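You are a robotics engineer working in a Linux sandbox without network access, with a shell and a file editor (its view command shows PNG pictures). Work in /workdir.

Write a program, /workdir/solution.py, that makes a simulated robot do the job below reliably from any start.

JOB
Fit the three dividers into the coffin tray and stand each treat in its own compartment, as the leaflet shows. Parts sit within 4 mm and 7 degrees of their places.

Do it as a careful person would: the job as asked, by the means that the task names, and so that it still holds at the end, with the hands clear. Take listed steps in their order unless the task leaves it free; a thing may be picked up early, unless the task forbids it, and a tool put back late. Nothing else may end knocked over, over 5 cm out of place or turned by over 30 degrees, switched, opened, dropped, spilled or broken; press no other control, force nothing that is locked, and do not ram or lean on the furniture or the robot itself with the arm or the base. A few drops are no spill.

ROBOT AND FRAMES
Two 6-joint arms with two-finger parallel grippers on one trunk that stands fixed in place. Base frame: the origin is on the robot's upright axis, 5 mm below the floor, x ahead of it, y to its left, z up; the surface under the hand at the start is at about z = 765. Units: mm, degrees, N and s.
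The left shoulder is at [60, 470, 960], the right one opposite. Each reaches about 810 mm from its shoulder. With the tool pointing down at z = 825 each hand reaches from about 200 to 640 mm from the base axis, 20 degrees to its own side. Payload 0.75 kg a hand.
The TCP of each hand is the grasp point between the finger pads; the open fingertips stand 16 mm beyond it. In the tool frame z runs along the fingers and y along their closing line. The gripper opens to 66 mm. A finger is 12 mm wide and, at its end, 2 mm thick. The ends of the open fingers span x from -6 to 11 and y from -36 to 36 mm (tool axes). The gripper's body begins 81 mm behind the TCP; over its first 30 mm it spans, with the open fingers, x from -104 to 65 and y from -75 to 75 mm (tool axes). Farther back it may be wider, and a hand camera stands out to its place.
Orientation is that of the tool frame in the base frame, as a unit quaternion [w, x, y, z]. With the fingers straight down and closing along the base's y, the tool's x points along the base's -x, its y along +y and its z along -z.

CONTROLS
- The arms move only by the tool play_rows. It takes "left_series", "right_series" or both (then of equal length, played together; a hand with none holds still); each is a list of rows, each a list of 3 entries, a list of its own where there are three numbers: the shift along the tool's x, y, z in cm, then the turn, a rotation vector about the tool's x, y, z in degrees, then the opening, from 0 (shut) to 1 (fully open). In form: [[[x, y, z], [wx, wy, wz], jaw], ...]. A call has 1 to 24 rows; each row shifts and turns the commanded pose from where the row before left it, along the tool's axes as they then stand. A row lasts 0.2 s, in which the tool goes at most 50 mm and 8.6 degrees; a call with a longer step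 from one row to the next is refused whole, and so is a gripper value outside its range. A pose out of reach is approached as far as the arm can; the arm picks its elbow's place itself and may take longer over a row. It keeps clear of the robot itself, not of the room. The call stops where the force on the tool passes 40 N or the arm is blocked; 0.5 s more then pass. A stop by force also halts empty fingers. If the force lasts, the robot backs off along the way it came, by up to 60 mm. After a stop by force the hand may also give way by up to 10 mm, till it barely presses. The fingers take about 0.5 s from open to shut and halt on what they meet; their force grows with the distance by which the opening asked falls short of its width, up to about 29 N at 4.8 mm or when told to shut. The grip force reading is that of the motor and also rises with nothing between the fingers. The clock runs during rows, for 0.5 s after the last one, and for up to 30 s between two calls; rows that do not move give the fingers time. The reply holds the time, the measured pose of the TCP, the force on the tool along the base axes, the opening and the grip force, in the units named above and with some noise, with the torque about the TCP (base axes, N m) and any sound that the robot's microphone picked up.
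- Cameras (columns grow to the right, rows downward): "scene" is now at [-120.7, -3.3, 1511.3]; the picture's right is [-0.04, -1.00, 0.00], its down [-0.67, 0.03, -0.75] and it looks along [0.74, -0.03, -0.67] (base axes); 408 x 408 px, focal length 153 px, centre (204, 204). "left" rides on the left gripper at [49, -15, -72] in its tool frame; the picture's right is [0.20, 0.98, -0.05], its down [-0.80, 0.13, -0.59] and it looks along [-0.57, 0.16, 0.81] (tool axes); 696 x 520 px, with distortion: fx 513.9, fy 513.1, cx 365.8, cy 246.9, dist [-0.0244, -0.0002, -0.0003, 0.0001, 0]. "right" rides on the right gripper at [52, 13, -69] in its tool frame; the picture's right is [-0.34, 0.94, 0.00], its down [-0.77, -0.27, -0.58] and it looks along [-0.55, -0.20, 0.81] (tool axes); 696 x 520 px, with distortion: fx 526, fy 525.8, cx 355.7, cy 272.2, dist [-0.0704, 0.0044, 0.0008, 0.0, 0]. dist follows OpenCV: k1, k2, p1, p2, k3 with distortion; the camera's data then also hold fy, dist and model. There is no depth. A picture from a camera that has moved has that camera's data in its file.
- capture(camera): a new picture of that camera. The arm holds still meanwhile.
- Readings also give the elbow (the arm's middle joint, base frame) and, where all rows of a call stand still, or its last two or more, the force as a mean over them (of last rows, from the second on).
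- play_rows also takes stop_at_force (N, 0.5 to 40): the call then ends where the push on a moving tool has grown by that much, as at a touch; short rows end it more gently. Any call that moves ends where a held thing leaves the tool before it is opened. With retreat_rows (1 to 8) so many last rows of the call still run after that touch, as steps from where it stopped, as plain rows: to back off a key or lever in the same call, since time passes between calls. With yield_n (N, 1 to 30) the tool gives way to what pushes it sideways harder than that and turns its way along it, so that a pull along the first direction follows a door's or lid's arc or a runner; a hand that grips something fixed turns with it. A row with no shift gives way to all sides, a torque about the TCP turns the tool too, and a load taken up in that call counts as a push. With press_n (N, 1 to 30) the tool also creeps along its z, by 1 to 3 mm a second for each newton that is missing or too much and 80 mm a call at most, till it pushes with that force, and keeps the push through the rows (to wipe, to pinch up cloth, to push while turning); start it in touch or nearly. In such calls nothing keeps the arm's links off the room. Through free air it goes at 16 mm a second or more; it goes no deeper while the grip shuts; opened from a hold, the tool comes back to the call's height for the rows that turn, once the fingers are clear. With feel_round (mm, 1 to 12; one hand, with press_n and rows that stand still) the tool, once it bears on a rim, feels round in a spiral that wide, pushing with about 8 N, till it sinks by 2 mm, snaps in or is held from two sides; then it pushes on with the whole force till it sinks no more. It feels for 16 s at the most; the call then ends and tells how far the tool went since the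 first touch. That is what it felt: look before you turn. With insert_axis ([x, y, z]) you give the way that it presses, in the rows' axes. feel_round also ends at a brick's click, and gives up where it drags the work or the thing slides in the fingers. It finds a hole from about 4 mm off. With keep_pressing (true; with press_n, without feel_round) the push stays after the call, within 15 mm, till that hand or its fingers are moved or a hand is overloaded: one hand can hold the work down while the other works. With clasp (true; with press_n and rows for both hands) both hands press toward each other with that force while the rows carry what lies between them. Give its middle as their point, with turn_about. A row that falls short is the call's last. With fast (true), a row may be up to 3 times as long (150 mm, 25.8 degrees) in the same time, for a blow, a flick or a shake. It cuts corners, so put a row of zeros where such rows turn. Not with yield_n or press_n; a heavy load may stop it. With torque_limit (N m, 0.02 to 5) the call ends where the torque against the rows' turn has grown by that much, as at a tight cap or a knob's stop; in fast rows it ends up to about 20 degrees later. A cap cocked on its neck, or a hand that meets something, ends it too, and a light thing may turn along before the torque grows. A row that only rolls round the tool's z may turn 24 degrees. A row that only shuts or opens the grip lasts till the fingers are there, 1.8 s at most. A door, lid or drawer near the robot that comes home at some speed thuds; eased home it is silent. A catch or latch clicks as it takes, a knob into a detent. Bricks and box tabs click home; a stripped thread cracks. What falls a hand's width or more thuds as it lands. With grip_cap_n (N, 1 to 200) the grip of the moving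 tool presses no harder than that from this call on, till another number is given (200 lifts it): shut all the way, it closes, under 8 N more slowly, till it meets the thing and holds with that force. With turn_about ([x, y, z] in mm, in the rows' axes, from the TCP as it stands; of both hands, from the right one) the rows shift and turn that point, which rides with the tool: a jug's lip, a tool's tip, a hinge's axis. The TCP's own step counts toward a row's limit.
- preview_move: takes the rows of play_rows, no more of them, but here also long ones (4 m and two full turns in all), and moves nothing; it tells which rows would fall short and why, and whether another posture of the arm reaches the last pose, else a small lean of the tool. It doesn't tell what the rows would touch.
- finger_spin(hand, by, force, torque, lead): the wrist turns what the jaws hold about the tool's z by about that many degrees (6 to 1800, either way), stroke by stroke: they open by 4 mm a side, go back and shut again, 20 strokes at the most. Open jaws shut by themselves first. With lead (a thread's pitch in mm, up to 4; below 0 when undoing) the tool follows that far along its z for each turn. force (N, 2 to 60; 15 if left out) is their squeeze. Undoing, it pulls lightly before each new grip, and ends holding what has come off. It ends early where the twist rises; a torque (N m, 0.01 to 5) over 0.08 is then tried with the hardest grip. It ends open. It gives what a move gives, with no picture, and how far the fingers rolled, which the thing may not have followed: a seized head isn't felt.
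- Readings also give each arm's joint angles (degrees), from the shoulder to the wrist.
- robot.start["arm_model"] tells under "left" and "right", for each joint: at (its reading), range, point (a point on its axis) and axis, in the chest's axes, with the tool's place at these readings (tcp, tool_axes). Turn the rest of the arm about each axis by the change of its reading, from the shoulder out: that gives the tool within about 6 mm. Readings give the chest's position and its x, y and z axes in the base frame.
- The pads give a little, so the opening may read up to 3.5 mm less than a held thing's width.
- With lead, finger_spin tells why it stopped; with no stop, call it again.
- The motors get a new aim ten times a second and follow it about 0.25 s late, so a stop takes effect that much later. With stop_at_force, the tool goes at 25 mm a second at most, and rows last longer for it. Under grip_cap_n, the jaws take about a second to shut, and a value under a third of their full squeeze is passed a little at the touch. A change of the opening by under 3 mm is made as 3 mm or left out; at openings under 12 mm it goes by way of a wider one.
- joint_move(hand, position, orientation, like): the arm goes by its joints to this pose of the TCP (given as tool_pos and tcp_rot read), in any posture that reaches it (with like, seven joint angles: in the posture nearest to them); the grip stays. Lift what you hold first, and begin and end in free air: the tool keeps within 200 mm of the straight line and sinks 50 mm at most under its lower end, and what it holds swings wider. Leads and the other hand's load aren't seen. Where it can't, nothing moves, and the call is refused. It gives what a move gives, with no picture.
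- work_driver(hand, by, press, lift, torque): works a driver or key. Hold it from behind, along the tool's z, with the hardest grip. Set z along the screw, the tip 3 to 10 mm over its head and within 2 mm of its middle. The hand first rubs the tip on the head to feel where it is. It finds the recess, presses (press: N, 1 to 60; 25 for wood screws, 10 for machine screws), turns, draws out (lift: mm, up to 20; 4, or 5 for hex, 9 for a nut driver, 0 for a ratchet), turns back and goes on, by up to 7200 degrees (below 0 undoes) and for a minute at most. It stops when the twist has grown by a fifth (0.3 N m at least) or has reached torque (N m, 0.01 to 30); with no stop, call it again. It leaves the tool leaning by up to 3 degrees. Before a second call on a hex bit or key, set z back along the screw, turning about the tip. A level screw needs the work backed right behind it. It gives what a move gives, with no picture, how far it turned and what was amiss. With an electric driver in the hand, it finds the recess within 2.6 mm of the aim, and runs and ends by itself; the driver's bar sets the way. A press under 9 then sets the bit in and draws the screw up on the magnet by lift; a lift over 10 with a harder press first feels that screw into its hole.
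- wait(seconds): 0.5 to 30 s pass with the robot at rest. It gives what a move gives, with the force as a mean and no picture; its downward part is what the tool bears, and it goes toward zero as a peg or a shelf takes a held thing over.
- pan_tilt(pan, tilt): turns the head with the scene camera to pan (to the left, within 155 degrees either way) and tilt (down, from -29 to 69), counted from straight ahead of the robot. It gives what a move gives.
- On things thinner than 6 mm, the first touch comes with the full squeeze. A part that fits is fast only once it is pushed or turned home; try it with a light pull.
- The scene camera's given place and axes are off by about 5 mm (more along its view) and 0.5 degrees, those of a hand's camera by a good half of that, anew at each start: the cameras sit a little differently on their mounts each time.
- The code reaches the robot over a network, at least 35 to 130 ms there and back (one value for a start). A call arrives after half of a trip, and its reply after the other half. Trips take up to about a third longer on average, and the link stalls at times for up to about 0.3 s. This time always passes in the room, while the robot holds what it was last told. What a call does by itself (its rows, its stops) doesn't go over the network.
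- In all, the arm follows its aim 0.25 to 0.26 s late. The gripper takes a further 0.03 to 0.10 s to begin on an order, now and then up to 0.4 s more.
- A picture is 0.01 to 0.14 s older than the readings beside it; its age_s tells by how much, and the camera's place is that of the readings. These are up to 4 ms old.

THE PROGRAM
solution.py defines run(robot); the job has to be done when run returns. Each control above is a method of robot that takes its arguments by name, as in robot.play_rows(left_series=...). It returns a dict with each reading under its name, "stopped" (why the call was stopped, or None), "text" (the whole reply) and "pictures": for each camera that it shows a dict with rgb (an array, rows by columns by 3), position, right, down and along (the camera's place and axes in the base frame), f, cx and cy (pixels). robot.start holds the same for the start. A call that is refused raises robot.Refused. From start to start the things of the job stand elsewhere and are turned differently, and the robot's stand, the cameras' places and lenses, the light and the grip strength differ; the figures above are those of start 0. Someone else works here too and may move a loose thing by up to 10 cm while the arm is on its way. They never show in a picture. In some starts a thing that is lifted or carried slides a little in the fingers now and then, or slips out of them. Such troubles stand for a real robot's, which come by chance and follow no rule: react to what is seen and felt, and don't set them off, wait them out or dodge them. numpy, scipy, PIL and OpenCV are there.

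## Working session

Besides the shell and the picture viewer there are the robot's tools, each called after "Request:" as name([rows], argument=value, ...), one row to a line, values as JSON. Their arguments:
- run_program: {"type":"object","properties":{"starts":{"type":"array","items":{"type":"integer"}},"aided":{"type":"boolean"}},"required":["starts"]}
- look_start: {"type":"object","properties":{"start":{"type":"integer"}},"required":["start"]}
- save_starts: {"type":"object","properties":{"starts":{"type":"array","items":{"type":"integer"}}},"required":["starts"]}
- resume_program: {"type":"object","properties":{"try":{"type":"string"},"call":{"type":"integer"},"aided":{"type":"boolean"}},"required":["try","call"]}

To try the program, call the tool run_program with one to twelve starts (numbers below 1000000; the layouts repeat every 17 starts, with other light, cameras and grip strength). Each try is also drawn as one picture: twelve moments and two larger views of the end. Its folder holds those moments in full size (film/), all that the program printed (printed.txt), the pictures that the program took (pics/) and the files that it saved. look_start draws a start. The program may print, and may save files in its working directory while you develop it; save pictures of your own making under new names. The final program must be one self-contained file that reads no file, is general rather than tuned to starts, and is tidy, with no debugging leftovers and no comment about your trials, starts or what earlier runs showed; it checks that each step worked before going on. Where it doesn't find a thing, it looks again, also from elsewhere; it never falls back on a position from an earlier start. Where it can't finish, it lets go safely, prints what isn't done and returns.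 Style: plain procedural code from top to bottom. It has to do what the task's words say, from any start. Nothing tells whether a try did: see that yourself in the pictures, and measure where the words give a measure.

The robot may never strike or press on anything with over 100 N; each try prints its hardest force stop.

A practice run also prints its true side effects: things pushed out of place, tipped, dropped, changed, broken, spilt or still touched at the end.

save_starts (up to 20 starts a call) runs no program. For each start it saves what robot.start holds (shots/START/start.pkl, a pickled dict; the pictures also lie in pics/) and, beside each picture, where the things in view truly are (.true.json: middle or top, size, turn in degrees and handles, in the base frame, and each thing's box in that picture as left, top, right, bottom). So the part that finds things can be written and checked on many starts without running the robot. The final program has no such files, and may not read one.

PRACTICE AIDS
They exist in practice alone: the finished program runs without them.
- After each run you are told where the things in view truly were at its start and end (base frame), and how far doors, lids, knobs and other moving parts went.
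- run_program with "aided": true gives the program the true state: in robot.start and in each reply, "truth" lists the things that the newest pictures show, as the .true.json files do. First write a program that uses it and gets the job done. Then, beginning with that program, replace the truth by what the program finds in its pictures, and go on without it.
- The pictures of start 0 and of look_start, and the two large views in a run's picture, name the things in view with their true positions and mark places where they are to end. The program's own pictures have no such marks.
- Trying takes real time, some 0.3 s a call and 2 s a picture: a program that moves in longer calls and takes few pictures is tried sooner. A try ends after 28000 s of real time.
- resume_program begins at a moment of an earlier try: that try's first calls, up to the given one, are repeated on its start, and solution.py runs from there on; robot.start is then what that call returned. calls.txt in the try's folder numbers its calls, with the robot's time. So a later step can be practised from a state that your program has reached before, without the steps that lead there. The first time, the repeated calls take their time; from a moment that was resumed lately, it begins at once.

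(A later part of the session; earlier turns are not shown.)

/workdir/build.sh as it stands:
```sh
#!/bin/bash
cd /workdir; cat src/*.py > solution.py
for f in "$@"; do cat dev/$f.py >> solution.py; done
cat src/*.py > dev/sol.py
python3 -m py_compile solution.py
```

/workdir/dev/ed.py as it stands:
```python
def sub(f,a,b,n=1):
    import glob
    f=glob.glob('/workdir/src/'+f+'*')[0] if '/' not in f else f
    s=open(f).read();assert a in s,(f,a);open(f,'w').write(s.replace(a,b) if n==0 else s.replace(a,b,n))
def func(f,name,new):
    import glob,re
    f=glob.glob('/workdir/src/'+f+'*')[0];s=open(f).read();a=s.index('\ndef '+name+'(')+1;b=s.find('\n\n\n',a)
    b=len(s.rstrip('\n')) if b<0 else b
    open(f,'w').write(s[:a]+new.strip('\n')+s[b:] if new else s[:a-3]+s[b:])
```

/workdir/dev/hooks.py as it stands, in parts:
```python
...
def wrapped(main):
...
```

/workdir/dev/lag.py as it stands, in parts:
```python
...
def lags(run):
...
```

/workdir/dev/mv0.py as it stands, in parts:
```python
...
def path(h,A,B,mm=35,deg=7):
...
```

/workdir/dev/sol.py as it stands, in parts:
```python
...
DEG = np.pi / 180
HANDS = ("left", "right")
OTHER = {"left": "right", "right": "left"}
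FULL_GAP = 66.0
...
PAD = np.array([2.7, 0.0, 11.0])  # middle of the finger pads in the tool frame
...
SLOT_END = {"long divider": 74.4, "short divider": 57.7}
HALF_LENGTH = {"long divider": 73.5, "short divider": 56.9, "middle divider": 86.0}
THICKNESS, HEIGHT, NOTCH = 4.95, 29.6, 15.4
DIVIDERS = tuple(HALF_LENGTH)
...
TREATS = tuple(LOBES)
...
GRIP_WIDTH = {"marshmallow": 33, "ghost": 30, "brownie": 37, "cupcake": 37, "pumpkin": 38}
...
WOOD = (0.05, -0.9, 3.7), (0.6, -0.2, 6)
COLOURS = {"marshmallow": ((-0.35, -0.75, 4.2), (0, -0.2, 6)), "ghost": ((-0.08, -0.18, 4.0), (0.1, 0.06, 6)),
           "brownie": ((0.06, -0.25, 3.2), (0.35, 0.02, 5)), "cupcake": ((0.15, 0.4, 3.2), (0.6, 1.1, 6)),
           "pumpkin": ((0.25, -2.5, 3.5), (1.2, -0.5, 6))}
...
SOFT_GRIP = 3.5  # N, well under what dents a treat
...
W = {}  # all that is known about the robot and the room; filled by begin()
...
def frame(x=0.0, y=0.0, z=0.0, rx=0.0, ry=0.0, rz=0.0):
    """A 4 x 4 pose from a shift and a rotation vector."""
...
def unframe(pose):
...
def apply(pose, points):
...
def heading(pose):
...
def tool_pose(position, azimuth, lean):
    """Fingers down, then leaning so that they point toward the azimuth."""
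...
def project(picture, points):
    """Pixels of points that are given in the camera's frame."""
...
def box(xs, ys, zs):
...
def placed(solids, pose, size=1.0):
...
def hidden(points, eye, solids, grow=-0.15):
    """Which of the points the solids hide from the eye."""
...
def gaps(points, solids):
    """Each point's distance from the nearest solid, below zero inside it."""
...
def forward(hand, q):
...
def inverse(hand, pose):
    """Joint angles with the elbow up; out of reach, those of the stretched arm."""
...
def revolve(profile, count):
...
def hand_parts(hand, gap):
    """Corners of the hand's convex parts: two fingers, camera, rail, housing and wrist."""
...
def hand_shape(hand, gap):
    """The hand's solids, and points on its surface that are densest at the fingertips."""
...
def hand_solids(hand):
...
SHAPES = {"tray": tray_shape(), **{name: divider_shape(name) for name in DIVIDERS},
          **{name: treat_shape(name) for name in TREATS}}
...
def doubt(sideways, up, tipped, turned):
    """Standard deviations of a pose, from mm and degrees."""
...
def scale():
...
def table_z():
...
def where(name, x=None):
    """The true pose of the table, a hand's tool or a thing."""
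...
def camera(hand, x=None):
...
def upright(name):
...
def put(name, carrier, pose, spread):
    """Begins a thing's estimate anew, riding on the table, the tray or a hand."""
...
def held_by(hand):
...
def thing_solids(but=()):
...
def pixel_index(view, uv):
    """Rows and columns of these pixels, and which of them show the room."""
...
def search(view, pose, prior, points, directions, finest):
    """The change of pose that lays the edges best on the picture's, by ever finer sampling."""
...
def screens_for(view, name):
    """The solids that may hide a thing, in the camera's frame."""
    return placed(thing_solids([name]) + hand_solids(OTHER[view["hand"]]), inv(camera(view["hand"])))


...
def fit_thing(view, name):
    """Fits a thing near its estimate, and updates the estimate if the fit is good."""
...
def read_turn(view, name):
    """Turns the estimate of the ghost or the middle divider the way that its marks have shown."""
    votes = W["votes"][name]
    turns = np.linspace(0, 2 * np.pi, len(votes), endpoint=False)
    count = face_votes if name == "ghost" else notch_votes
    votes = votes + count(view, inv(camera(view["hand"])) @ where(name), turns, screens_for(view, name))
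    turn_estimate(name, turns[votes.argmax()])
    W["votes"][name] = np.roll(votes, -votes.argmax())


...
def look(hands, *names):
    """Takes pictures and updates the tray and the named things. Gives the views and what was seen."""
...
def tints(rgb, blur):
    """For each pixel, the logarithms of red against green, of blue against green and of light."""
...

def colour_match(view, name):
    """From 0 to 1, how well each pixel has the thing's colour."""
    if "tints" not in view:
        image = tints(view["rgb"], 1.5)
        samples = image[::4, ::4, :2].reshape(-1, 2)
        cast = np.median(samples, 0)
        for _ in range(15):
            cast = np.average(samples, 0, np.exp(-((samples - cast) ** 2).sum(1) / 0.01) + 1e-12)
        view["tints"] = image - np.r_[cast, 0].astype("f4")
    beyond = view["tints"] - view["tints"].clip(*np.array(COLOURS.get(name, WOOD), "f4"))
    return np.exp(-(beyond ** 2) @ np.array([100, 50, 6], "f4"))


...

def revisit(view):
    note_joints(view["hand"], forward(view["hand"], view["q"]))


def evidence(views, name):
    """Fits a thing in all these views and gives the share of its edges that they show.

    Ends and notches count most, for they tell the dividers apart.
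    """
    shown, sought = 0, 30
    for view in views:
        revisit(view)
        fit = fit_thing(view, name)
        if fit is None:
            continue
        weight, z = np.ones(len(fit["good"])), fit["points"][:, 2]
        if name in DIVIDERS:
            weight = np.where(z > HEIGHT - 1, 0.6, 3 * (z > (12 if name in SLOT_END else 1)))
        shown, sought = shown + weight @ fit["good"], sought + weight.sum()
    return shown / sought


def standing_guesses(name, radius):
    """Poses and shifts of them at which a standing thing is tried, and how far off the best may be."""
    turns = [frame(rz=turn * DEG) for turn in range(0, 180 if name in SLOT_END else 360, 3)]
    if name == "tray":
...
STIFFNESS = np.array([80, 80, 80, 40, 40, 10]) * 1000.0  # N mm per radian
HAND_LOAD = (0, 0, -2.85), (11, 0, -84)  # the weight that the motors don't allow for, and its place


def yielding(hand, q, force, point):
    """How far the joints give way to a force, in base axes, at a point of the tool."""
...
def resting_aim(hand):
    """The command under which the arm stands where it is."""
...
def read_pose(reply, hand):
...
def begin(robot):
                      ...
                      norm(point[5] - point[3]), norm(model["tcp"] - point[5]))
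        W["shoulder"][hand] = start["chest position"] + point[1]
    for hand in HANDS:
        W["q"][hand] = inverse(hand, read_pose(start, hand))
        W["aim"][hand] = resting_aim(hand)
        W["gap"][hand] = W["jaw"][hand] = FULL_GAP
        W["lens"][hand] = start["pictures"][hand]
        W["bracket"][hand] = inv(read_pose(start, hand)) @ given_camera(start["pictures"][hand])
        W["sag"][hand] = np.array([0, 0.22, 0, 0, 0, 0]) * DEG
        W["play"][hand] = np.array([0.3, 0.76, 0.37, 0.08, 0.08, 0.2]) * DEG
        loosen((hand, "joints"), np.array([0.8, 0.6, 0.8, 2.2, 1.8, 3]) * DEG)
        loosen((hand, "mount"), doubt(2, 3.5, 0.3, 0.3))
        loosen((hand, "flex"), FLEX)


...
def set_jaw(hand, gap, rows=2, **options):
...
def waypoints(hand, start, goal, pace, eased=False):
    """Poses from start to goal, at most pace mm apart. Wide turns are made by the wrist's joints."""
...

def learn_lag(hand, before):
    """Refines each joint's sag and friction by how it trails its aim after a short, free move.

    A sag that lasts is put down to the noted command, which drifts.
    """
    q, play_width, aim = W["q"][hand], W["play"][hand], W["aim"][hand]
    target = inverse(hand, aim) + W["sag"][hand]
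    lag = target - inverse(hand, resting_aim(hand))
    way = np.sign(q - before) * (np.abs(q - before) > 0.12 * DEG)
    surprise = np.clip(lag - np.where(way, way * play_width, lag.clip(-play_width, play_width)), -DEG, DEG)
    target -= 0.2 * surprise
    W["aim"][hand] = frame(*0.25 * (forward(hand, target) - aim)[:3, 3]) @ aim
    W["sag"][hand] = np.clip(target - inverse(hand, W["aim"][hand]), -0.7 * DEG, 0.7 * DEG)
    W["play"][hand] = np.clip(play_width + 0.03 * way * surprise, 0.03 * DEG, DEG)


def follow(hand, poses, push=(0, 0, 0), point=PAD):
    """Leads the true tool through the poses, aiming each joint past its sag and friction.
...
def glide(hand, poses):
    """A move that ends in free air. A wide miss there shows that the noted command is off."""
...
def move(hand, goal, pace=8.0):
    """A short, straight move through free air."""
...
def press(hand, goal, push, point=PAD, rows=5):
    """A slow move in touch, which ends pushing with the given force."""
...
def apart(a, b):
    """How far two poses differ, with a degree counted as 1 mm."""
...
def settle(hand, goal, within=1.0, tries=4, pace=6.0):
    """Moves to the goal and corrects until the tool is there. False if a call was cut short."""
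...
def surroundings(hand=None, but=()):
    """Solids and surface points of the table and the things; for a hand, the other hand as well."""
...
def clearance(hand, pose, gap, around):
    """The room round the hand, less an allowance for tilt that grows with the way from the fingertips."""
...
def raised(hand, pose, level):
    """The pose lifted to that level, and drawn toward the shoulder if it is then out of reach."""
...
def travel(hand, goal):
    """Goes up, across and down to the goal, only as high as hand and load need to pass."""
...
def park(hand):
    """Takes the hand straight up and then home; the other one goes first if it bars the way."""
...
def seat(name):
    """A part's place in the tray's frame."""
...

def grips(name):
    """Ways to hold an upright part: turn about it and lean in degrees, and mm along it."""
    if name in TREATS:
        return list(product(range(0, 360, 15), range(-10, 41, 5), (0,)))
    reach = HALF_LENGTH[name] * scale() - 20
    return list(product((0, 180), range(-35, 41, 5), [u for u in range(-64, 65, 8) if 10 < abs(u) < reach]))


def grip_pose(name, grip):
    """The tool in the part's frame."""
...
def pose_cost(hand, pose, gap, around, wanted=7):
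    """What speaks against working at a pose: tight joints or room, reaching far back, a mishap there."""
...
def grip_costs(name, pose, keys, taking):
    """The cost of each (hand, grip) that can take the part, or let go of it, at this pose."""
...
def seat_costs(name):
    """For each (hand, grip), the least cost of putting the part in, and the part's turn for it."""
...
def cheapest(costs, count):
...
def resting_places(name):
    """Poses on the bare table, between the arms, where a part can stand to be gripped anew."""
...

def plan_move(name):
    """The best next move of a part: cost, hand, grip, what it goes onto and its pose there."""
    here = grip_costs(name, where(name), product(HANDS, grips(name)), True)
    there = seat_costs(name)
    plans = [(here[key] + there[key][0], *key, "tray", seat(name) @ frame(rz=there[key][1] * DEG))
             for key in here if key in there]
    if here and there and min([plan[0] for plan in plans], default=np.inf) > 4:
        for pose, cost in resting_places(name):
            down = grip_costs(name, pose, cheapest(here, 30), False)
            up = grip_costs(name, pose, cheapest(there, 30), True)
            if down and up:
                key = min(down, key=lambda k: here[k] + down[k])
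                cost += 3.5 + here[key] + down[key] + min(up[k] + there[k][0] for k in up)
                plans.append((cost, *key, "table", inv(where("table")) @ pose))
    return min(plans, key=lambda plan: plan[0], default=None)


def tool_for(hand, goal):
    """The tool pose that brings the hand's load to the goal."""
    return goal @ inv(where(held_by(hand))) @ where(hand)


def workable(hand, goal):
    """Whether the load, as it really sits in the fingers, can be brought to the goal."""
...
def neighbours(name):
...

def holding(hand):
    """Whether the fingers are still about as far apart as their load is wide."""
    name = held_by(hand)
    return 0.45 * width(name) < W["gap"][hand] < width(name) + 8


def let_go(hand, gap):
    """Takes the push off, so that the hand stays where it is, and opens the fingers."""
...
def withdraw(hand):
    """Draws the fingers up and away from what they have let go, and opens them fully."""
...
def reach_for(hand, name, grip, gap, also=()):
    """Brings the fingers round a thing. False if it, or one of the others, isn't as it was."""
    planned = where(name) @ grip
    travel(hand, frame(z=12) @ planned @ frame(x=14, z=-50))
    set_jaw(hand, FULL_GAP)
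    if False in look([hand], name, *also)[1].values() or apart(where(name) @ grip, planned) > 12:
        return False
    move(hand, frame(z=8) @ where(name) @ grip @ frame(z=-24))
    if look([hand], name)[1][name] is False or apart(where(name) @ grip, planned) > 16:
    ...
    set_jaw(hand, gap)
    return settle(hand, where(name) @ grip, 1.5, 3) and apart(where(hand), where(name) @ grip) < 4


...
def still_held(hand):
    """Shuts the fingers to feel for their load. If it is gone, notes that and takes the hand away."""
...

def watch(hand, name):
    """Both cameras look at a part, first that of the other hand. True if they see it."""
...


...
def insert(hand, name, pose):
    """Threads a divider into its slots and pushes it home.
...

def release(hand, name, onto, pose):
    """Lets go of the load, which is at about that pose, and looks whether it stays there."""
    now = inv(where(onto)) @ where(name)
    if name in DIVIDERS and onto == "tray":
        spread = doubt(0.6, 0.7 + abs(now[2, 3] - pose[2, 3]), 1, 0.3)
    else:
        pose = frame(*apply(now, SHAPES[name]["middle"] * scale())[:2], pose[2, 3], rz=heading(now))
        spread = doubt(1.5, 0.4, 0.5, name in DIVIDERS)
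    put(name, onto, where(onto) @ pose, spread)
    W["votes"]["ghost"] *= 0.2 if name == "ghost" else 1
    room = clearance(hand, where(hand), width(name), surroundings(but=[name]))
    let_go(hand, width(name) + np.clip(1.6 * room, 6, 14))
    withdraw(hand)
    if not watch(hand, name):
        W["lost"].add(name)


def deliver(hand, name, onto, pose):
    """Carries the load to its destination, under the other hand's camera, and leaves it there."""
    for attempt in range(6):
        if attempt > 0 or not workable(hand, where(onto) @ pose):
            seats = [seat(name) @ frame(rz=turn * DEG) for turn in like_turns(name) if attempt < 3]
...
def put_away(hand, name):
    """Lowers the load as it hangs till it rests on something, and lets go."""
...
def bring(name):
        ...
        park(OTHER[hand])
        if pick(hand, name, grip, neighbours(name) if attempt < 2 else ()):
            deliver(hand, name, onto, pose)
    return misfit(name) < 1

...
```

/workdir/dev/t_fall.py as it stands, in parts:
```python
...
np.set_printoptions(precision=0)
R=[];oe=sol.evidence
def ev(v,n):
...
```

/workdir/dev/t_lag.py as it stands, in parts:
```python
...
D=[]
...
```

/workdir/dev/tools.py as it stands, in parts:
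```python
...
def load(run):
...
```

```bash
cd /workdir && ls -la /tmp/D.pkl; cat dev/t_lag.py | head -12; cat > dev/t_lag3.py <<'E'
import sys,os;sys.path.insert(0,'/workdir/dev')
from lag import *
if not os.path.exists('/tmp/D2.pkl'):
    M=[o for o in pickle.load(open('/tmp/D.pkl','rb')) if 'move' in o['tag']]
    for run in ['017_start%d'%i for i in range(63,69)]:
        out,w=lags(run)
        for o in out:
            if 'move' in o['r']['stack'] and not o['cut']: o['run']=run;del o['r'];M.append(o)
    pickle.dump(M,open('/tmp/D2.pkl','wb'))
M=pickle.load(open('/tmp/D2.pkl','rb'));load('015_start51')
def Jt(h,a):
    P=forward(h,a);return np.array([(inverse(h,frame(*e)@P)-a)/.01 for e in .01*np.eye(3)]).T
for o in M:
    a=o['q']+o['lag'];o['J']=Jt(o['h'],o['q']);o['Jf']=np.array([(forward(o['h'],o['q']+e)-forward(o['h'],o['q']))[:3,3]/1e-5 for e in 1e-5*np.eye(6)]).T
p0=np.array([.3,.76,.37,.08,.08,.2])*DEG;s0=np.array([0,.22,0,0,0,0])*DEG
def ev(mode,gs=.2,gp=.03,leak=.25,clipv=.7,gd=0,wts=np.ones(6),decay=1):
    E=[];st={}
    for o in M:
        h=o['h'];s=st.setdefault((o['run'],h),dict(p=p0.copy(),s=s0.copy(),d=np.zeros(3)));q=o['q'];qb=q-o['dq'];J=o['J']
        eff=q+o['lag']+J@s['d']+s['s']
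        pred=np.clip(qb,eff-s['p'],eff+s['p']);E.append(o['Jf']@(pred-q))
        lag=eff-q;way=np.sign(o['dq'])*(abs(o['dq'])>.12*DEG)
        sur=np.clip(lag-np.where(way,way*s['p'],lag.clip(-s['p'],s['p'])),-DEG,DEG)
        s['s']=s0+decay*(s['s']-s0)-gs*sur;s['p']=np.clip(s['p']+gp*way*sur,.03*DEG,DEG)
        if mode=='B': t=leak*o['Jf']@s['s']
        elif mode=='C': t=leak*np.linalg.solve(J[:3],(s['s']-s0)[:3])
        elif mode=='D': t=leak*np.linalg.lstsq(J*wts[:,None],(s['s']-s0)*wts,rcond=None)[0]
        else: t=np.zeros(3)
        s['d']=s['d']+t;s['s']=np.clip(s['s']-J@t,-clipv*DEG,clipv*DEG)
        if gd: s['d']=s['d']-gd*np.linalg.lstsq(J*wts[:,None],sur*wts,rcond=None)[0]
    e=norm(np.array(E),axis=1);return 'rms %.2f p95 %.2f p99 %.2f'%(np.sqrt((e**2).mean()),*np.percentile(e,[95,99]))
if __name__=='__main__':
  print(len(M))
  for k in (dict(mode='A'),dict(mode='A',clipv=3),dict(mode='A',gs=0),dict(mode='B'),dict(mode='C'),dict(mode='C',clipv=2),dict(mode='D'),dict(mode='D',leak=1),dict(mode='D',clipv=2),
          dict(mode='A',gs=.05,gd=.15),dict(mode='A',gs=.1,gd=.15),dict(mode='A',gs=.1,gd=.1),dict(mode='A',gs=.15,gd=.1),dict(mode='A',gs=0,gd=.2),dict(mode='A',gs=.15,gd=.1,decay=.9),dict(mode='A',gs=.2,gd=.1,decay=.8),dict(mode='A',gs=.1,gd=.25)): print(k,ev(**k))
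E
python3 dev/t_lag3.py
```

```text
-rw-r--r-- 1 agent agent 8539140 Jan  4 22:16 /tmp/D.pkl
import sys;sys.path.insert(0,'/workdir/dev')
from lag import *
D=[]
for run in ['015_start%d'%i for i in range(51,63)]:
    out,w=lags(run);tags=pickle.load(open(f'runs/{run}/tags.pkl','rb'))
    for o in out:
        if o['n'] in tags: o['tag']=tags[o['n']];o['run']=run;o['reach']=norm((forward(o['h'],o['q'])[:3,3]-W['shoulder'][o['h']])[:2]);D.append(o)
pickle.dump(D,open('/tmp/D.pkl','wb'))
M=[o for o in D if 'move' in o['tag']];print(len(M))
lag=np.array([o['lag'] for o in M])/DEG;dq=np.array([o['dq'] for o in M])/DEG;reach=np.array([o['reach'] for o in M])
for j in range(6):
    s=''
1185
{'mode': 'A'} rms 1.96 p95 3.60 p99 4.97
{'mode': 'A', 'clipv': 3} rms 1.92 p95 3.45 p99 4.85
{'mode': 'A', 'gs': 0} rms 2.76 p95 5.42 p99 8.02
{'mode': 'B'} rms 2.04 p95 3.76 p99 5.26
{'mode': 'C'} rms 1.85 p95 3.35 p99 4.78
{'mode': 'C', 'clipv': 2} rms 1.85 p95 3.35 p99 4.78
{'mode': 'D'} rms 1.83 p95 3.28 p99 4.62
{'mode': 'D', 'leak': 1} rms 1.84 p95 3.30 p99 4.61
{'mode': 'D', 'clipv': 2} rms 1.83 p95 3.28 p99 4.62
{'mode': 'A', 'gs': 0.05, 'gd': 0.15} rms 1.88 p95 3.36 p99 4.74
{'mode': 'A', 'gs': 0.1, 'gd': 0.15} rms 1.86 p95 3.36 p99 4.70
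{'mode': 'A', 'gs': 0.1, 'gd': 0.1} rms 1.86 p95 3.36 p99 4.78
{'mode': 'A', 'gs': 0.15, 'gd': 0.1} rms 1.87 p95 3.38 p99 4.70
{'mode': 'A', 'gs': 0, 'gd': 0.2} rms 2.08 p95 3.79 p99 5.00
{'mode': 'A', 'gs': 0.15, 'gd': 0.1, 'decay': 0.9} rms 1.88 p95 3.38 p99 4.85
{'mode': 'A', 'gs': 0.2, 'gd': 0.1, 'decay': 0.8} rms 1.90 p95 3.50 p99 4.85
{'mode': 'A', 'gs': 0.1, 'gd': 0.25} rms 1.89 p95 3.52 p99 4.68
```

```bash
cd /workdir && python3 - <<'E'
import sys;sys.path.insert(0,'dev')
from ed import *
func('60','learn_lag','''
def learn_lag(hand, before):
    """Refines each joint's sag and friction by how it trails its aim after a short, free move.

    As far as a shift of the whole hand explains the sag, it is put down to the noted command, which drifts.
    """
    q, play_width, aim = W["q"][hand], W["play"][hand], W["aim"][hand]
    lag = inverse(hand, aim) + W["sag"][hand] - inverse(hand, resting_aim(hand))
    way = np.sign(q - before) * (np.abs(q - before) > 0.12 * DEG)
    surprise = np.clip(lag - np.where(way, way * play_width, lag.clip(-play_width, play_width)), -DEG, DEG)
    sag = W["sag"][hand] - 0.2 * surprise
    per_mm = np.array([inverse(hand, frame(*step) @ aim) - inverse(hand, aim) for step in np.eye(3)]).T
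    drift = 0.25 * np.linalg.lstsq(per_mm, sag - SAG, rcond=1e-2)[0]
    W["aim"][hand] = frame(*drift) @ aim
    W["sag"][hand] = np.clip(sag - per_mm @ drift, -0.7 * DEG, 0.7 * DEG)
    W["play"][hand] = np.clip(play_width + 0.03 * way * surprise, 0.03 * DEG, DEG)
''')
sub('60','W["sag"][hand] = np.array([0, 0.22, 0, 0, 0, 0]) * DEG\n        W["play"][hand] = np.array([0.3, 0.76, 0.37, 0.08, 0.08, 0.2]) * DEG','W["sag"][hand], W["play"][hand] = SAG, PLAY')
sub('60','''and its place
''','''and its place
SAG = np.array([0, 0.22, 0, 0, 0, 0]) * DEG  # how far each joint usually rests past its aim
PLAY = np.array([0.3, 0.76, 0.37, 0.08, 0.08, 0.2]) * DEG  # how far friction keeps it short of that
''')
sub('80','settle(hand, where(name) @ grip, 1.5, 3)','settle(hand, where(name) @ grip, 1.5)')
E
grep -l "held thing left" runs/*/printed.txt; grep -h -A3 "held thing left" runs/01[2345]*/printed.txt | head -30; cat runs/016*/printed.txt | grep -v STOP; ls runs | grep -i resum; cat dev/aided.py | head -20
```

```text
runs/012_start34/printed.txt
runs/013_start40/printed.txt
runs/017_start64/printed.txt
#222 STOP stopped in row 4 (left hand): the held thing left the tool; the commanded pose is now the measured one []
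222-226 GONE
#240 STOP None ["row 10 (row 10: the arm would meet the robot's body; short by 8.0 mm and 3.0 degrees)"]
#274 STOP None [" row 7 (row 7: the arm would meet the robot's body; short by 7.0 mm and 3.0 degrees)"]
--
#539 STOP (right hand): the held thing left the tool; the comma []
539-543 GONE
530-543 PICK FAILED pum
543-552 find pum True
60 lon 0.0 0 [ 2.3 -0.1 26.3]
87 sho 0.0 0 [ 1.4  0.6 26.5]
114 mid 0.0 0 [ 1.6  1.  26.6]
142 gho 0.0 0 [ 0.5 -6.4 30.7]
171 mar 0.0 86 [-0.7 21.1 15.3]
198 cup 0.0 80 [35.  15.4 17.5]
225 bro 0.0 0 [  1.7 -12.6  21.5]
255 pum 0.0 135 [-18.3  45.4  14.1]
cpu 42 calls 255
61 lon 0.0 0 [-5.8 -0.2 19.5]
90 sho 0.4 121 [-15.8 -31.1   9.4]
119 mid 0.0 90 [ 0.8 14.3 15.3]
147 gho 0.8 97 [ 32.2 -17.3  13.4]
176 mar 0.0 0 [-7.9 -2.3 25.2]
206 cup 0.0 0 [-5.4 -6.6 21. ]
237 bro 0.5 86 [-20.5  47.4  16.1]
266 pum 0.0 99 [33.9 71.4 17.2]
cpu 45 calls 266
61 lon 0.0 110 [ -8.3 -20.1  15.2]
88 sho 0.0 61 [0.4 3.1 9. ]
115 mid 0.0 90 [ 4.4 11.4 16. ]
144 gho 0.0 97 [-15.9  62.1  12.4]
174 mar 0.0 0 [-8.8  3.8 23.5]
201 cup 0.0 0 [-6.4 -5.1 29.8]
230 bro 0.0 86 [-38.5  -4.   15.8]
257 pum 0.0 0 [-0.5  4.9 25.7]
cpu 41 calls 257
62 lon 0.6 103 [-8.6 47.4 26.2]
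89 sho 0.8 0 [-3.8  1.4 50.2]
116 mid 0.0 90 [-4.  18.3 18.4]
146 gho 0.0 0 [-3.9 15.  34.8]
173 mar 0.6 95 [20.4 35.5 17.9]
203 cup 0.3 0 [-11.9  -2.7  32.9]
232 bro 0.8 86 [27.7  4.4 18.5]
262 pum 0.0 0 [-8.3  4.6 29.5]
cpu 45 calls 262
61 lon 0.0 90 [ 12.2 -39.2   1.3]
91 sho 0.0 90 [  8.1 -16.2  16.5]
119 mid 0.8 91 [ 10.9 -24.8  27.5]
149 gho 0.0 97 [ 65.4 -44.8  15.4]
177 mar 0.0 0 [ 6.9 -0.8 26.5]
206 cup 0.0 0 [ 2.6 -8.6 32.5]
235 bro 0.4 86 [ 20.3 115.3  26.4]
266 pum 1.0 0 [  1.4 -11.5  29.3]
cpu 45 calls 266
62 lon 0.0 0 [ 0.8 -2.7 27.7]
91 sho 0.0 0 [ 1.9 -2.1 19.9]
121 mid 0.0 90 [-1.3 16.  15.7]
151 gho 0.8 97 [-46.4  40.9  23.6]
180 mar 0.0 180 [31.1 85.3 17.5]
209 cup 0.0 0 [ -4.9 -10.   30.7]
237 bro 0.8 86 [ 38.2 -73.   25.8]
268 pum 0.0 0 [ 7.2  0.2 27.7]
cpu 43 calls 268
def aided(robot):
    begin(robot)
    ok=[find_own_fingers(prepare(robot.start['pictures'][h],h)) for h in HANDS]
    for h in HANDS: park(h)
    robot.pan_tilt(pan=0,tilt=50)
    robot.capture(camera='scene')
    from_truth(['tray']);note_skyline()
    x0=where('tray')[0,3]
    global bare_room
    bare_room=lambda p:p[:,0]-max(x0-190,230)
    for h in HANDS:
        go_and_look(h,cloud('tray'),'tray');park(h)
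    from_truth(THINGS[1:]);note_skyline()
    for h in HANDS:
        for group in (DIVIDERS,TREATS):
            pts=np.vstack([cloud(n) for n in group]);c=pts.mean(0)
            if (c[1]>where('tray')[1,3])!=(h=='left'): continue
            for turn in (-30,30):
                v=go_and_look(h,pts[::4],*group,azimuth=bearing(h,c)+turn*DEG)
                if not all(v['seen'][n] for n in group): say(v['seen'])
```

```bash
cd /workdir && ./build.sh hooks trace && cat > dev/t1.py <<'E'
import sys;sys.path.insert(0,'/workdir/dev')
from tools import *
run='017_start64';start,L,w,T=load(run);W.update(w)
np.set_printoptions(precision=0)
name='short divider';W['x'][1]=1
for u in (31,19):
  for turn in (0,180):
    for lean in (-10,10,30):
        g=frame(u,0,HEIGHT/2,rx=90*DEG)@tool_pose((0,0,-2),turn*DEG,lean*DEG)@frame(-PAD[0],0,-16)
        S=placed(hand_shape('left',44)[0],g)
        print(u,turn,lean,[np.array([gaps(apply(grip_pose(name,(t,l,-32)),hand_shape('right',20)[1]),S).min() for l in (-30,-15,0,15,30)]) for t in (0,180)])
E
python3 dev/t1.py; grep -h "other arm" runs/*/printed.txt | head
```

```text
31 0 -10 [array([ 4., 14., 27., 41., 48.]), array([48., 46., 32., 19.,  4.])]
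31 0 10 [array([-1.,  8., 17., 25., 36.]), array([37., 29., 16., 10.,  1.])]
31 0 30 [array([-6., -1.,  4.,  8., 18.]), array([18., 11.,  4., -0., -7.])]
31 180 -10 [array([-3.,  4., 13., 21., 34.]), array([35., 25., 16.,  8.,  1.])]
31 180 10 [array([ 1., 12., 23., 38., 46.]), array([47., 43., 29., 16.,  4.])]
31 180 30 [array([10., 22., 31., 43., 47.]), array([47., 46., 36., 24.,  3.])]
19 0 -10 [array([-0.,  9., 19., 29., 36.]), array([37., 34., 21., 13.,  2.])]
19 0 10 [array([-6.,  2.,  8., 16., 27.]), array([28., 20., 10.,  3., -5.])]
19 0 30 [array([-6., -6., -2.,  2.,  8.]), array([11.,  5., -2., -6., -5.])]
19 180 -10 [array([-6.,  0.,  7., 13., 23.]), array([25., 16.,  8.,  3., -5.])]
19 180 10 [array([-1.,  6., 16., 26., 34.]), array([35., 31., 21., 10.,  2.])]
19 180 30 [array([ 2., 14., 24., 32., 35.]), array([35., 35., 27., 16.,  1.])]
#319 STOP None [' row 3 (row 3: the arm would meet the other arm; short by 5.0 mm and 0.0 degrees)']
#323 STOP None [' row 1 (row 1: the arm would meet the other arm; short by 27.0 mm and 2.0 degrees)']
#324 STOP None [' row 1 (row 1: the arm would meet the other arm; short by 25.0 mm and 2.0 degrees)']
#699 STOP None [' row 4 (row 4: the arm would meet the other arm; short by 4.0 mm and 0.0 degrees)']
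#191 STOP None [' row 5 (row 5: the arm would meet the other arm; short by 4.0 mm and 0.0 degrees)']
```

```bash
cd /workdir && cat > dev/x_meet.py <<'E'
def xm(robot):
    begin(robot)
    for h in HANDS: park(h)
    air=frame(340,0,900)@frame(rx=45*DEG)
    def rows(h,poses):
        a=W['aim'][h];o=[]
        for p in poses:
            s=unframe(inv(a)@p);a=p;o.append([(s[:3]/10).tolist(),(s[3:]/DEG).tolist(),.6])
        return o
    import re
    first=True
    for turn,lean in product((0,180),(-15,0,15,30)):
        g=air@frame(0,0,HEIGHT/2,rx=-90*DEG)@tool_pose((0,0,-2),turn*DEG,lean*DEG)@frame(-PAD[0],0,-16);o=[]
        for t,l in ((0,0),(0,15),(0,30),(180,-30),(180,-15),(180,0)):
            us=np.arange(-200,-10,10);R=[air@grip_pose('middle divider',(t,l,u)) for u in us]
            r=robot.preview_move(left_series=rows('left',[g]*len(R)),right_series=rows('right',R))
            if first: print(r['text'][:600],list(r));first=False
            m=re.search(r'rows? (\d+)[^;:]*: the arm would meet the other',r['text'])
            k=int(m.group(1))-1 if m else None
            o.append('none' if k is None else '%d/%d'%(us[k],gaps(apply(R[k],hand_shape('right',40)[1]),placed(hand_shape('left',40)[0],g)).min()))
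        print(turn,lean,o)
run=wrapped(xm)
E
./build.sh hooks x_meet
```

```text
(no output)
```

Request:
run_program(starts=[64], aided=true)

```text
start 64: the program ran to its end; ended at 12 s after 50 calls; force stops 0; side effects: none; picture: runs/018_start64/film.png
truly, at the start (base frame, mm): coffin tray middle [544.0, 13.0, 786.0], turned -74.0 degrees; long cross divider middle [438.0, 213.0, 791.0], turned 159.0 degrees; short cross divider middle [471.0, 297.0, 791.0], turned 159.0 degrees; middle divider middle [454.0, 255.0, 791.0], turned 159.0 degrees; meringue ghost middle [511.0, -194.0, 803.0], turned -174.0 degrees; lime marshmallow middle [661.0, -260.0, 795.0], turned -44.0 degrees; mini cupcake middle [569.0, -242.0, 801.0], turned -100.0 degrees; cobweb brownie middle [637.0, -179.0, 792.0], turned 80.0 degrees; pumpkin cake middle [510.0, -264.0, 798.0], turned -59.0 degrees; divider holder middle [454.0, 255.0, 776.0], turned -111.0 degrees; white serving slab middle [584.0, -229.0, 772.0], turned -91.0 degrees; sweets board leaflet middle [797.0, -75.0, 898.0], turned -77.0 degrees
truly, at the end (base frame, mm): coffin tray middle [544.0, 13.0, 786.0], turned -74.0 degrees; long cross divider middle [438.0, 213.0, 791.0], turned 159.0 degrees; short cross divider middle [471.0, 297.0, 791.0], turned 159.0 degrees; middle divider middle [454.0, 255.0, 791.0], turned 159.0 degrees; meringue ghost middle [511.0, -194.0, 803.0], turned -174.0 degrees; lime marshmallow middle [661.0, -260.0, 795.0], turned -44.0 degrees; mini cupcake middle [569.0, -242.0, 801.0], turned -100.0 degrees; cobweb brownie middle [637.0, -179.0, 792.0], turned 80.0 degrees; pumpkin cake middle [510.0, -264.0, 798.0], turned -59.0 degrees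; pizza box lid middle [458.0, 610.0, 805.0], turned to -0.0 degrees (shut 0.0, open 125.0); pizza box middle [443.0, 606.0, 788.0], turned 104.0 degrees; divider holder middle [454.0, 255.0, 776.0], turned -111.0 degrees
truly, parts that move: pizza box lid turns from 0 (shut) to 125 (open) degrees: -0 at the start, -0 to -0 on the way, -0 at the end
every row is in reach ['stopped', 'text', 'every row is in reach', 'truth', 'pictures']
0 -15 ['none', 'none', 'none', 'none', 'none', 'none']
0 0 ['none', 'none', 'none', 'none', 'none', 'none']
0 15 ['none', 'none', 'none', 'none', 'none', 'none']
0 30 ['none', 'none', 'none', 'none', 'none', 'none']
180 -15 ['none', 'none', 'none', 'none', 'none', 'none']
180 0 ['none', 'none', 'none', 'none', 'none', 'none']
180 15 ['none', 'none', 'none', 'none', 'none', 'none']
180 30 ['none', 'none', 'none', 'none', 'none', 'none']
cpu 0 calls 50
```

```bash
cd /workdir && python3 - <<'E'
s=open('dev/x_meet.py').read()
s=s.replace(";o=[]\n        for t,l",";o=[];glide('left',waypoints('left',where('left'),g,30,True));set_jaw('left',30)\n        for t,l").replace("left_series=rows('left',[g]*len(R)),","").replace("np.arange(-200,-10,10)","np.arange(-170,11,10)")
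open('dev/x_meet.py','w').write(s)
E
./build.sh hooks x_meet
```

```text
(no output)
```

Request:
run_program(starts=[64], aided=true)

```text
start 64: the program ran to its end; ended at 51 s after 69 calls; force stops 0; side effects: none; picture: runs/019_start64/film.png
truly, at the start (base frame, mm): coffin tray middle [544.0, 13.0, 786.0], turned -74.0 degrees; long cross divider middle [438.0, 213.0, 791.0], turned 159.0 degrees; short cross divider middle [471.0, 297.0, 791.0], turned 159.0 degrees; middle divider middle [454.0, 255.0, 791.0], turned 159.0 degrees; meringue ghost middle [511.0, -194.0, 803.0], turned -174.0 degrees; lime marshmallow middle [661.0, -260.0, 795.0], turned -44.0 degrees; mini cupcake middle [569.0, -242.0, 801.0], turned -100.0 degrees; cobweb brownie middle [637.0, -179.0, 792.0], turned 80.0 degrees; pumpkin cake middle [510.0, -264.0, 798.0], turned -59.0 degrees; divider holder middle [454.0, 255.0, 776.0], turned -111.0 degrees; white serving slab middle [584.0, -229.0, 772.0], turned -91.0 degrees; sweets board leaflet middle [797.0, -75.0, 898.0], turned -77.0 degrees
truly, at the end (base frame, mm): coffin tray middle [544.0, 13.0, 786.0], turned -74.0 degrees; long cross divider middle [438.0, 213.0, 791.0], turned 159.0 degrees; short cross divider middle [471.0, 297.0, 791.0], turned 159.0 degrees; middle divider middle [454.0, 255.0, 791.0], turned 159.0 degrees; meringue ghost middle [511.0, -194.0, 803.0], turned -174.0 degrees; lime marshmallow middle [661.0, -260.0, 795.0], turned -44.0 degrees; mini cupcake middle [569.0, -242.0, 801.0], turned -100.0 degrees; cobweb brownie middle [637.0, -179.0, 792.0], turned 80.0 degrees; pumpkin cake middle [510.0, -264.0, 798.0], turned -59.0 degrees; divider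 holder middle [454.0, 255.0, 776.0], turned -111.0 degrees; white serving slab middle [584.0, -229.0, 772.0], turned -91.0 degrees
truly, parts that move: pizza box lid turns from 0 (shut) to 125 (open) degrees: -0 at the start, -0 to -0 on the way, -0 at the end
every row is in reach ['stopped', 'text', 'every row is in reach', 'truth', 'pictures']
0 -15 ['none', 'none', 'none', 'none', 'none', 'none']
0 0 ['none', 'none', 'none', 'none', 'none', 'none']
0 15 ['none', 'none', 'none', 'none', 'none', 'none']
0 30 ['none', 'none', 'none', 'none', 'none', 'none']
180 -15 ['none', 'none', 'none', 'none', 'none', 'none']
180 0 ['none', 'none', 'none', 'none', 'none', 'none']
180 15 ['none', 'none', 'none', 'none', 'none', 'none']
180 30 ['none', 'none', 'none', 'none', 'none', 'none']
cpu 1 calls 69
```

```bash
cd /workdir && grep -l "other arm" runs/*/printed.txt; cat > dev/t1.py <<'E'
import sys;sys.path.insert(0,'/workdir/dev')
from tools import *
np.set_printoptions(precision=0)
start,L,w,T=load('019_start64');print({l[3]['text'][:200] for l in L if l[1]=='preview_move'})
import subprocess
for f in subprocess.getoutput('grep -l "other arm" runs/*/printed.txt').split():
    run=f.split('/')[1];start,L,w,T=load(run)
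    for l in L:
        if 'other arm' in l[3].get('text',''):
            P={h:read_pose(l[3],h) for h in HANDS};r=l[3]
            parts={h:[apply(P[h],np.vstack([p,((p[:,None]+p)/2).reshape(-1,3)])) for p in hand_parts(h,r[h+'_opening'])] for h in HANDS}
            D=np.array([[norm(a[:,None]-b,axis=2).min() for b in parts['right']] for a in parts['left']])
            ax={h:apply(P[h],box((0,),(0,),np.arange(0,-260,-10))) for h in HANDS};d=norm(ax['left'][:,None]-ax['right'],axis=2)
            print(run,l[0],D.min().round(),np.unravel_index(D.argmin(),D.shape),'tcp',d[0,0].round(),'axes',d.min().round(),np.unravel_index(d.argmin(),d.shape),'at100',d[10,10].round())
E
python3 dev/t1.py
```

```text
runs/012_start35/printed.txt
runs/012_start39/printed.txt
{'every row is in reach'}
012_start35 319 49.0 (np.int64(4), np.int64(5)) tcp 195.0 axes 136.0 (np.int64(0), np.int64(14)) at100 214.0
012_start35 323 48.0 (np.int64(4), np.int64(5)) tcp 194.0 axes 136.0 (np.int64(0), np.int64(14)) at100 213.0
012_start35 324 48.0 (np.int64(4), np.int64(5)) tcp 194.0 axes 136.0 (np.int64(0), np.int64(14)) at100 213.0
012_start35 699 27.0 (np.int64(4), np.int64(5)) tcp 191.0 axes 134.0 (np.int64(0), np.int64(14)) at100 205.0
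012_start39 191 33.0 (np.int64(5), np.int64(4)) tcp 197.0 axes 133.0 (np.int64(14), np.int64(0)) at100 209.0
```

```bash
cd /workdir && python3 - <<'E'
import sys;sys.path.insert(0,'dev')
from ed import *
func('70','width','''
def edgewise(grip):
    """Whether a tool at that pose in a divider's frame takes it by its edges, not by its faces."""
    return abs(grip[2, 1]) > 0.7


def width(name, grip=np.eye(4)):
    return GRIP_WIDTH.get(name, HEIGHT if edgewise(grip) else THICKNESS) * scale()


def present_grip(hand):
    return inv(where(held_by(hand))) @ where(hand)
''')
func('70','grips','''
def grips(name):
    """Ways to hold a part so that it can be stood down: turn about it and lean in degrees, and mm along it."""
    if name in TREATS:
        return list(product(range(0, 360, 15), range(-10, 41, 5) if upright(name) else range(-65, 56, 5), (0,)))
    reach = HALF_LENGTH[name] * scale() - 20
    return list(product((0, 180), range(-35, 41, 5), [u for u in range(-64, 65, 8) if 10 < abs(u) < reach]))
''')
func('70','plan_move','''
def relays(name, here, there, attitude=np.eye(4)):
    """Moves that put the part on the table by a grip of the first kind, for one of the second to take it."""
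    plans = []
    for spot, cost in resting_places(name) if here and there else ():
        down = grip_costs(name, spot @ attitude, cheapest(here, 30), False)
        up = grip_costs(name, spot @ attitude, cheapest(there, 30), True)
        if down and up:
            hand, grip = key = min(down, key=lambda k: here[k] + down[k])
            cost += 3.5 + here[key] + down[key] + min(up[k] + there[k] for k in up)
            plans.append((cost, hand, grip_pose(name, grip), "table", inv(where("table")) @ spot @ attitude))
    return plans


def turnings(name):
    """Moves that lay a fallen treat down anew, so that a slanted grip can then stand it up."""
    here = grip_costs(name, where(name), product(HANDS, product((0, 180), range(-180, 180, 10), (0,))), True)
    slanted = dict.fromkeys(product(HANDS, ((0, 45, 0), (180, -45, 0))), 10)
    lying = frame(z=width(name) / 2, ry=88 * DEG) @ frame(*-SHAPES[name]["middle"] * scale())
    return relays(name, here, slanted, lying)


def crowding_costs(hand, name, held):
    """The cost of each grip of the other hand, beside a hand that is at this pose in the divider's frame."""
    solids, skin = placed(hand_shape(hand, 46)[0], held), hand_shape(OTHER[hand], 30)[1]
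    return {grip: (max(0, 55 - gaps(apply(grip_pose(name, grip), skin), solids).min()) / 12) ** 2
            for grip in grips(name) if grip[1] % 10 == 0}


def passings(name):
    """Moves that take a fallen divider by its edges, to pass it to the other hand."""
    around, plans = surroundings(but=[name]), []
    spots = [u * scale() for u in (-62, -48, -32, 32, 48, 62) if abs(u) < HALF_LENGTH[name] - 6]
    for hand, along, roll, turn, lean in product(HANDS, spots, (-90, 90), (0, 180), range(-10, 31, 10)):
        grip = (frame(along, 0, HEIGHT * scale() / 2, rx=roll * DEG)
                @ tool_pose((0, 0, 5), turn * DEG, lean * DEG) @ frame(-PAD[0], 0, -16))
        cost = pose_cost(hand, where(name) @ grip, width(name, grip), around, 10) + (lean / 30) ** 2
        if cost < np.inf:
            plans.append((4 + cost + min(crowding_costs(hand, name, grip).values()), hand, grip, OTHER[hand], None))
    return plans


def plan_move(name):
    """The best next move of a part: cost, hand, grip, what it goes onto and its pose there."""
    here = grip_costs(name, where(name), product(HANDS, grips(name)), True)
    there = seat_costs(name)
    plans = [(here[key] + cost, key[0], grip_pose(name, key[1]), "tray", seat(name) @ frame(rz=turn * DEG))
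             for key, (cost, turn) in there.items() if key in here]
    if all(plan[0] > 4 for plan in plans):
        plans += relays(name, here, {key: cost for key, (cost, _) in there.items()})
    if not upright(name):
        plans += turnings(name) if name in TREATS else passings(name)
    return min(plans, key=lambda plan: plan[0], default=None)


def plan_meeting(hand, name):
    """Where in the air to hold a divider out to the other hand, and that hand's grip."""
    other, around, seats = OTHER[hand], surroundings(but=[name]), seat_costs(name)
    costs = {(other, grip): cost + min(seats.get((other, grip), (6,))[0], 6)
             for grip, cost in crowding_costs(hand, name, present_grip(hand)).items()}
    plans = []
    for x, y, end, turn, roll in product((300, 360), (-60, 0, 60), (0, 180), (-30, 0, 30), (-55, -40, 40, 55)):
        pose = frame(x, y, table_z() + 140, rz=(end + turn) * DEG) @ frame(rx=roll * DEG)
        giving = pose_cost(hand, tool_for(hand, pose), FULL_GAP, around, 30) + (turn / 30) ** 2
        for key in cheapest(costs, 25) if giving < np.inf else ():
            grip = grip_pose(name, key[1])
            plans.append((giving + costs[key] + pose_cost(other, pose @ grip, FULL_GAP, around, 30), pose, grip))
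    best = min(plans, key=lambda plan: plan[0], default=(np.inf,))
    return best[1:] if best[0] < np.inf else None
''')
func('70','tool_for','''
def tool_for(hand, goal):
    """The tool pose that brings the hand's load to the goal."""
    return goal @ present_grip(hand)
''')
func('80','holding','''
def holding(hand):
    """Whether the fingers are still about as far apart as their load is wide."""
    wide = width(held_by(hand), present_grip(hand))
    return 0.45 * wide < W["gap"][hand] < wide + 8
''')
func('80','pick','''
def note_grip(hand, name):
    """Lets a part's estimate ride on the hand, squared up between the pads that have shut on it."""
    in_hand = inv(where(hand)) @ where(name)
    pad = apply(inv(in_hand), PAD)
    if name in TREATS:
        in_hand[1, 3] -= apply(in_hand, pad * [0, 0, 1])[1]
        spread = doubt(1, 1, 1.5, 0) if upright(name) else doubt(2, 2, 6, 0)
    elif edgewise(inv(in_hand)):
        spread = doubt(3, 3, 4, 4)
    else:
        normal = in_hand[:3, 1] * np.sign(in_hand[1, 1])
        in_hand = frame(*PAD, *np.cross(normal, [0, 1, 0])) @ frame(*-PAD) @ in_hand
        in_hand[1, 3] -= apply(in_hand, pad * [1, 0, 1])[1]
        spread = np.array([3, 0.3, 1.5, 0.8 * DEG, 1.5 * DEG, 0.6 * DEG])
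    put(name, hand, where(hand) @ in_hand, spread)


def pick(hand, name, grip, also):
    """Takes a part and lifts it a little. True if it is then in the hand."""
    room = clearance(hand, where(name) @ grip, width(name, grip), surroundings(but=[name]))
    if not reach_for(hand, name, grip, width(name, grip) + np.clip(room, 8, 16), also):
        W["mishaps"][hand].append(where(name) @ grip)
        withdraw(hand)
        return False
    if name in DIVIDERS and edgewise(grip):
        press(hand, where(name) @ grip @ frame(z=9), 0.5 * where(hand)[:3, 2])
    set_jaw(hand, 0, rows=4, grip_cap_n=SOFT_GRIP if name in TREATS else 200)
    note_grip(hand, name)
    return move(hand, raised(hand, where(hand), where(hand)[2, 3] + 25)) and holding(hand) or still_held(hand)
''')
sub('80','''def watch(hand, name):''','''def hand_over(hand, name):
    """Passes a divider that is held by its edges to the other hand, which takes it by its faces."""
    other = OTHER[hand]
    for _ in range(4):
        meeting = plan_meeting(hand, name)
        if meeting is None:
            break
        pose, grip = meeting
        if travel(hand, tool_for(hand, pose)) and holding(hand):
            look([hand], name)
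            if reach_for(other, name, grip, 30) and set_jaw(other, 0, rows=4, grip_cap_n=200):
                if 0.45 * width(name) < W["gap"][other] < width(name) + 3:
                    note_grip(other, name)
            spare = OTHER[W["on"][name]]
            let_go(spare, 46)
            move(spare, where(spare) @ frame(z=-60))
            park(spare)
            if spare == hand:
                return True
        W["mishaps"][other].append(pose @ grip)
        if not still_held(hand):
            return False
    put_away(hand, name)
    return False


def watch(hand, name):''')
func('80','release','''
def release(hand, name, onto, pose):
    """Lets go of the load, which is at about that pose, and looks whether it stays there."""
    now, wide = inv(where(onto)) @ where(name), width(name, present_grip(hand))
    if name in DIVIDERS and onto == "tray":
        spread = doubt(0.6, 0.7 + abs(now[2, 3] - pose[2, 3]), 1, 0.3)
    else:
        off = apply(now - pose, SHAPES[name]["middle"] * scale())
        pose = frame(*off[:2]) @ pose @ frame(rz=heading(inv(pose) @ now))
        spread = doubt(1.5, 0.4, 0.5, name in DIVIDERS) if upright(name) else doubt(4, 4, 6, 4 * (name in DIVIDERS))
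    put(name, onto, where(onto) @ pose, spread)
    W["votes"]["ghost"] *= 0.2 if name == "ghost" else 1
    room = clearance(hand, where(hand), wide, surroundings(but=[name]))
    let_go(hand, wide + np.clip(1.6 * room, 6, 14))
    withdraw(hand)
    if not watch(hand, name):
        W["lost"].add(name)
''')
sub('80','''        if pick(hand, name, grip, neighbours(name) if attempt < 2 else ()):
            deliver(hand, name, onto, pose)
''','''        if not pick(hand, name, grip, neighbours(name) if attempt < 2 else ()):
            continue
        if onto not in HANDS:
            deliver(hand, name, onto, pose)
        elif hand_over(hand, name):
            deliver(onto, name)
''')
sub('80','''def deliver(hand, name, onto, pose):''','''def deliver(hand, name, onto=None, pose=None):''')
sub('80','if attempt > 0 or not workable(hand, where(onto) @ pose):','if attempt > 0 or onto is None or not workable(hand, where(onto) @ pose):')
sub('40','''    votes = W["votes"][name]
''','''    if name == "ghost" and not upright(name):
        return
    votes = W["votes"][name]
''')
sub('40','thing_solids([name]) + hand_solids(OTHER[view["hand"]])','thing_solids({name, *W["lost"]}) + hand_solids(OTHER[view["hand"]])')
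sub('55','''def revisit(view):''','''def end_vote(view, name):
    """From -1 to 1, whether the end of a treat that faces the camera looks as it should.

    The top has a pale or dark decoration in its middle, the foot the colour of the body.
    """
    at, centre = inv(camera(view["hand"])) @ where(name), SHAPES[name]["middle"]
    eye = inv(at)[:3, 3] - centre
    facing = eye[2] / norm(eye)
    points = np.vstack([revolve([(1.5, 1.95 * centre[2] * (facing > 0))], 8), (SHAPES[name]["cloud"] * 3 + centre) / 4])
    row, column, shown = pixel_index(view, project(view, apply(at, points * scale())))
    if not shown[:8].all() or hidden(apply(at, points[:8] * scale()), np.zeros(3), screens_for(view, name)).any():
        return 0
    tint = np.abs(view_tints(view)[row, column, 0])
    return facing * np.clip(2.4 - 4 * tint[:8].mean() / (np.percentile(tint[8:], 80) + 1e-6), -1, 1)


def revisit(view):''')
func('55','colour_match','''
def view_tints(view):
    """A view's tints, without the cast that the most common colour, that of the cloth, shows."""
    if "tints" not in view:
        image = tints(view["rgb"], 1.5)
        samples = image[::4, ::4, :2].reshape(-1, 2)
        cast = np.median(samples, 0)
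        for _ in range(15):
            cast = np.average(samples, 0, np.exp(-((samples - cast) ** 2).sum(1) / 0.01) + 1e-12)
        view["tints"] = image - np.r_[cast, 0].astype("f4")
    return view["tints"]


def colour_match(view, name):
    """From 0 to 1, how well each pixel has the thing's colour."""
    beyond = view_tints(view) - view_tints(view).clip(*np.array(COLOURS.get(name, WOOD), "f4"))
    return np.exp(-(beyond ** 2) @ np.array([100, 50, 6], "f4"))
''')
func('55','evidence','''
def evidence(views, name):
    """Fits a thing in all these views and gives the share of its edges that they show.

    Ends and notches count most, for they tell the dividers apart. Treats whose outline doesn't
    tell which way up they are gain or lose by the look of their ends.
    """
    shown, sought, ends = 0, 30, 0
    for view in views:
        revisit(view)
        fit = fit_thing(view, name)
        if fit is None:
            continue
        weight, z = np.ones(len(fit["good"])), fit["points"][:, 2]
        if name in DIVIDERS:
            weight = np.where(z > HEIGHT - 1, 0.6, 3 * (z > (12 if name in SLOT_END else 1)))
        shown, sought = shown + weight @ fit["good"], sought + weight.sum()
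        if name in ("marshmallow", "brownie", "pumpkin"):
            ends += end_vote(view, name) / len(views)
    return shown / sought + 0.15 * min(ends, 0.3)
''')
E
./build.sh hooks trace; (python3 dev/t_fall.py 012 mar bro pum > /tmp/a.txt 2>&1 &  python3 dev/t_fall.py 345 mar bro pum > /tmp/b.txt 2>&1; wait); cat /tmp/a.txt /tmp/b.txt
```

```text
51 mar 86 -> 85 [-2.  1.  5.] good 0.95(11) bad 0.58(114,6mm) 5s
51 bro 0 -> 0 [-2.  1.  3.] good 0.94(10) bad 0.64(0,128mm) 1s
51 pum 135 -> 0 [-4. -3. 11.] good 0.00(0) bad 0.86(0,12mm) 1s
52 mar 0 -> 0 [3. 1. 2.] good 0.91(15) bad 0.00(0,0mm) 1s
52 bro 86 -> 84 [ 5. -1.  1.] good 0.79(8) bad 0.65(99,6mm) 13s
52 pum 99 -> 176 [-2.  2.  2.] good 0.73(1) bad 0.83(176,3mm) 6s
54 mar 0 -> 0 [ 2. -1.  3.] good 0.79(15) bad 0.85(178,4mm) 6s
54 bro 86 -> False good 0.70(2) bad 0.63(78,11mm) 15s
54 pum 0 -> 0 [ 8.  2. -1.] good 0.85(4) bad 0.87(0,8mm) 1s
56 mar 95 -> 95 [3. 1. 4.] good 0.95(5) bad 0.78(82,5mm) 5s
56 bro 86 -> 87 [ 4. -2.  1.] good 0.82(6) bad 0.66(140,6mm) 11s
56 pum 0 -> 0 [ 7. -3. -3.] good 0.00(0) bad 0.87(0,8mm) 1s
58 mar 0 -> 0 [-4.  3.  0.] good 0.91(15) bad 0.00(0,0mm) 1s
58 bro 86 -> False good 0.62(4) bad 0.55(172,5mm) 15s
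58 pum 0 -> 0 [-5.  2.  2.] good 0.90(14) bad 0.46(0,41mm) 1s
60 mar 180 -> 178 [-1.  2.  3.] good 0.88(1) bad 0.73(121,10mm) 5s
60 bro 86 -> 83 [ 1.  5. -0.] good 0.72(7) bad 0.64(95,11mm) 14s
60 pum 0 -> 0 [0. 4. 0.] good 0.89(12) bad 0.45(0,107mm) 1s
```

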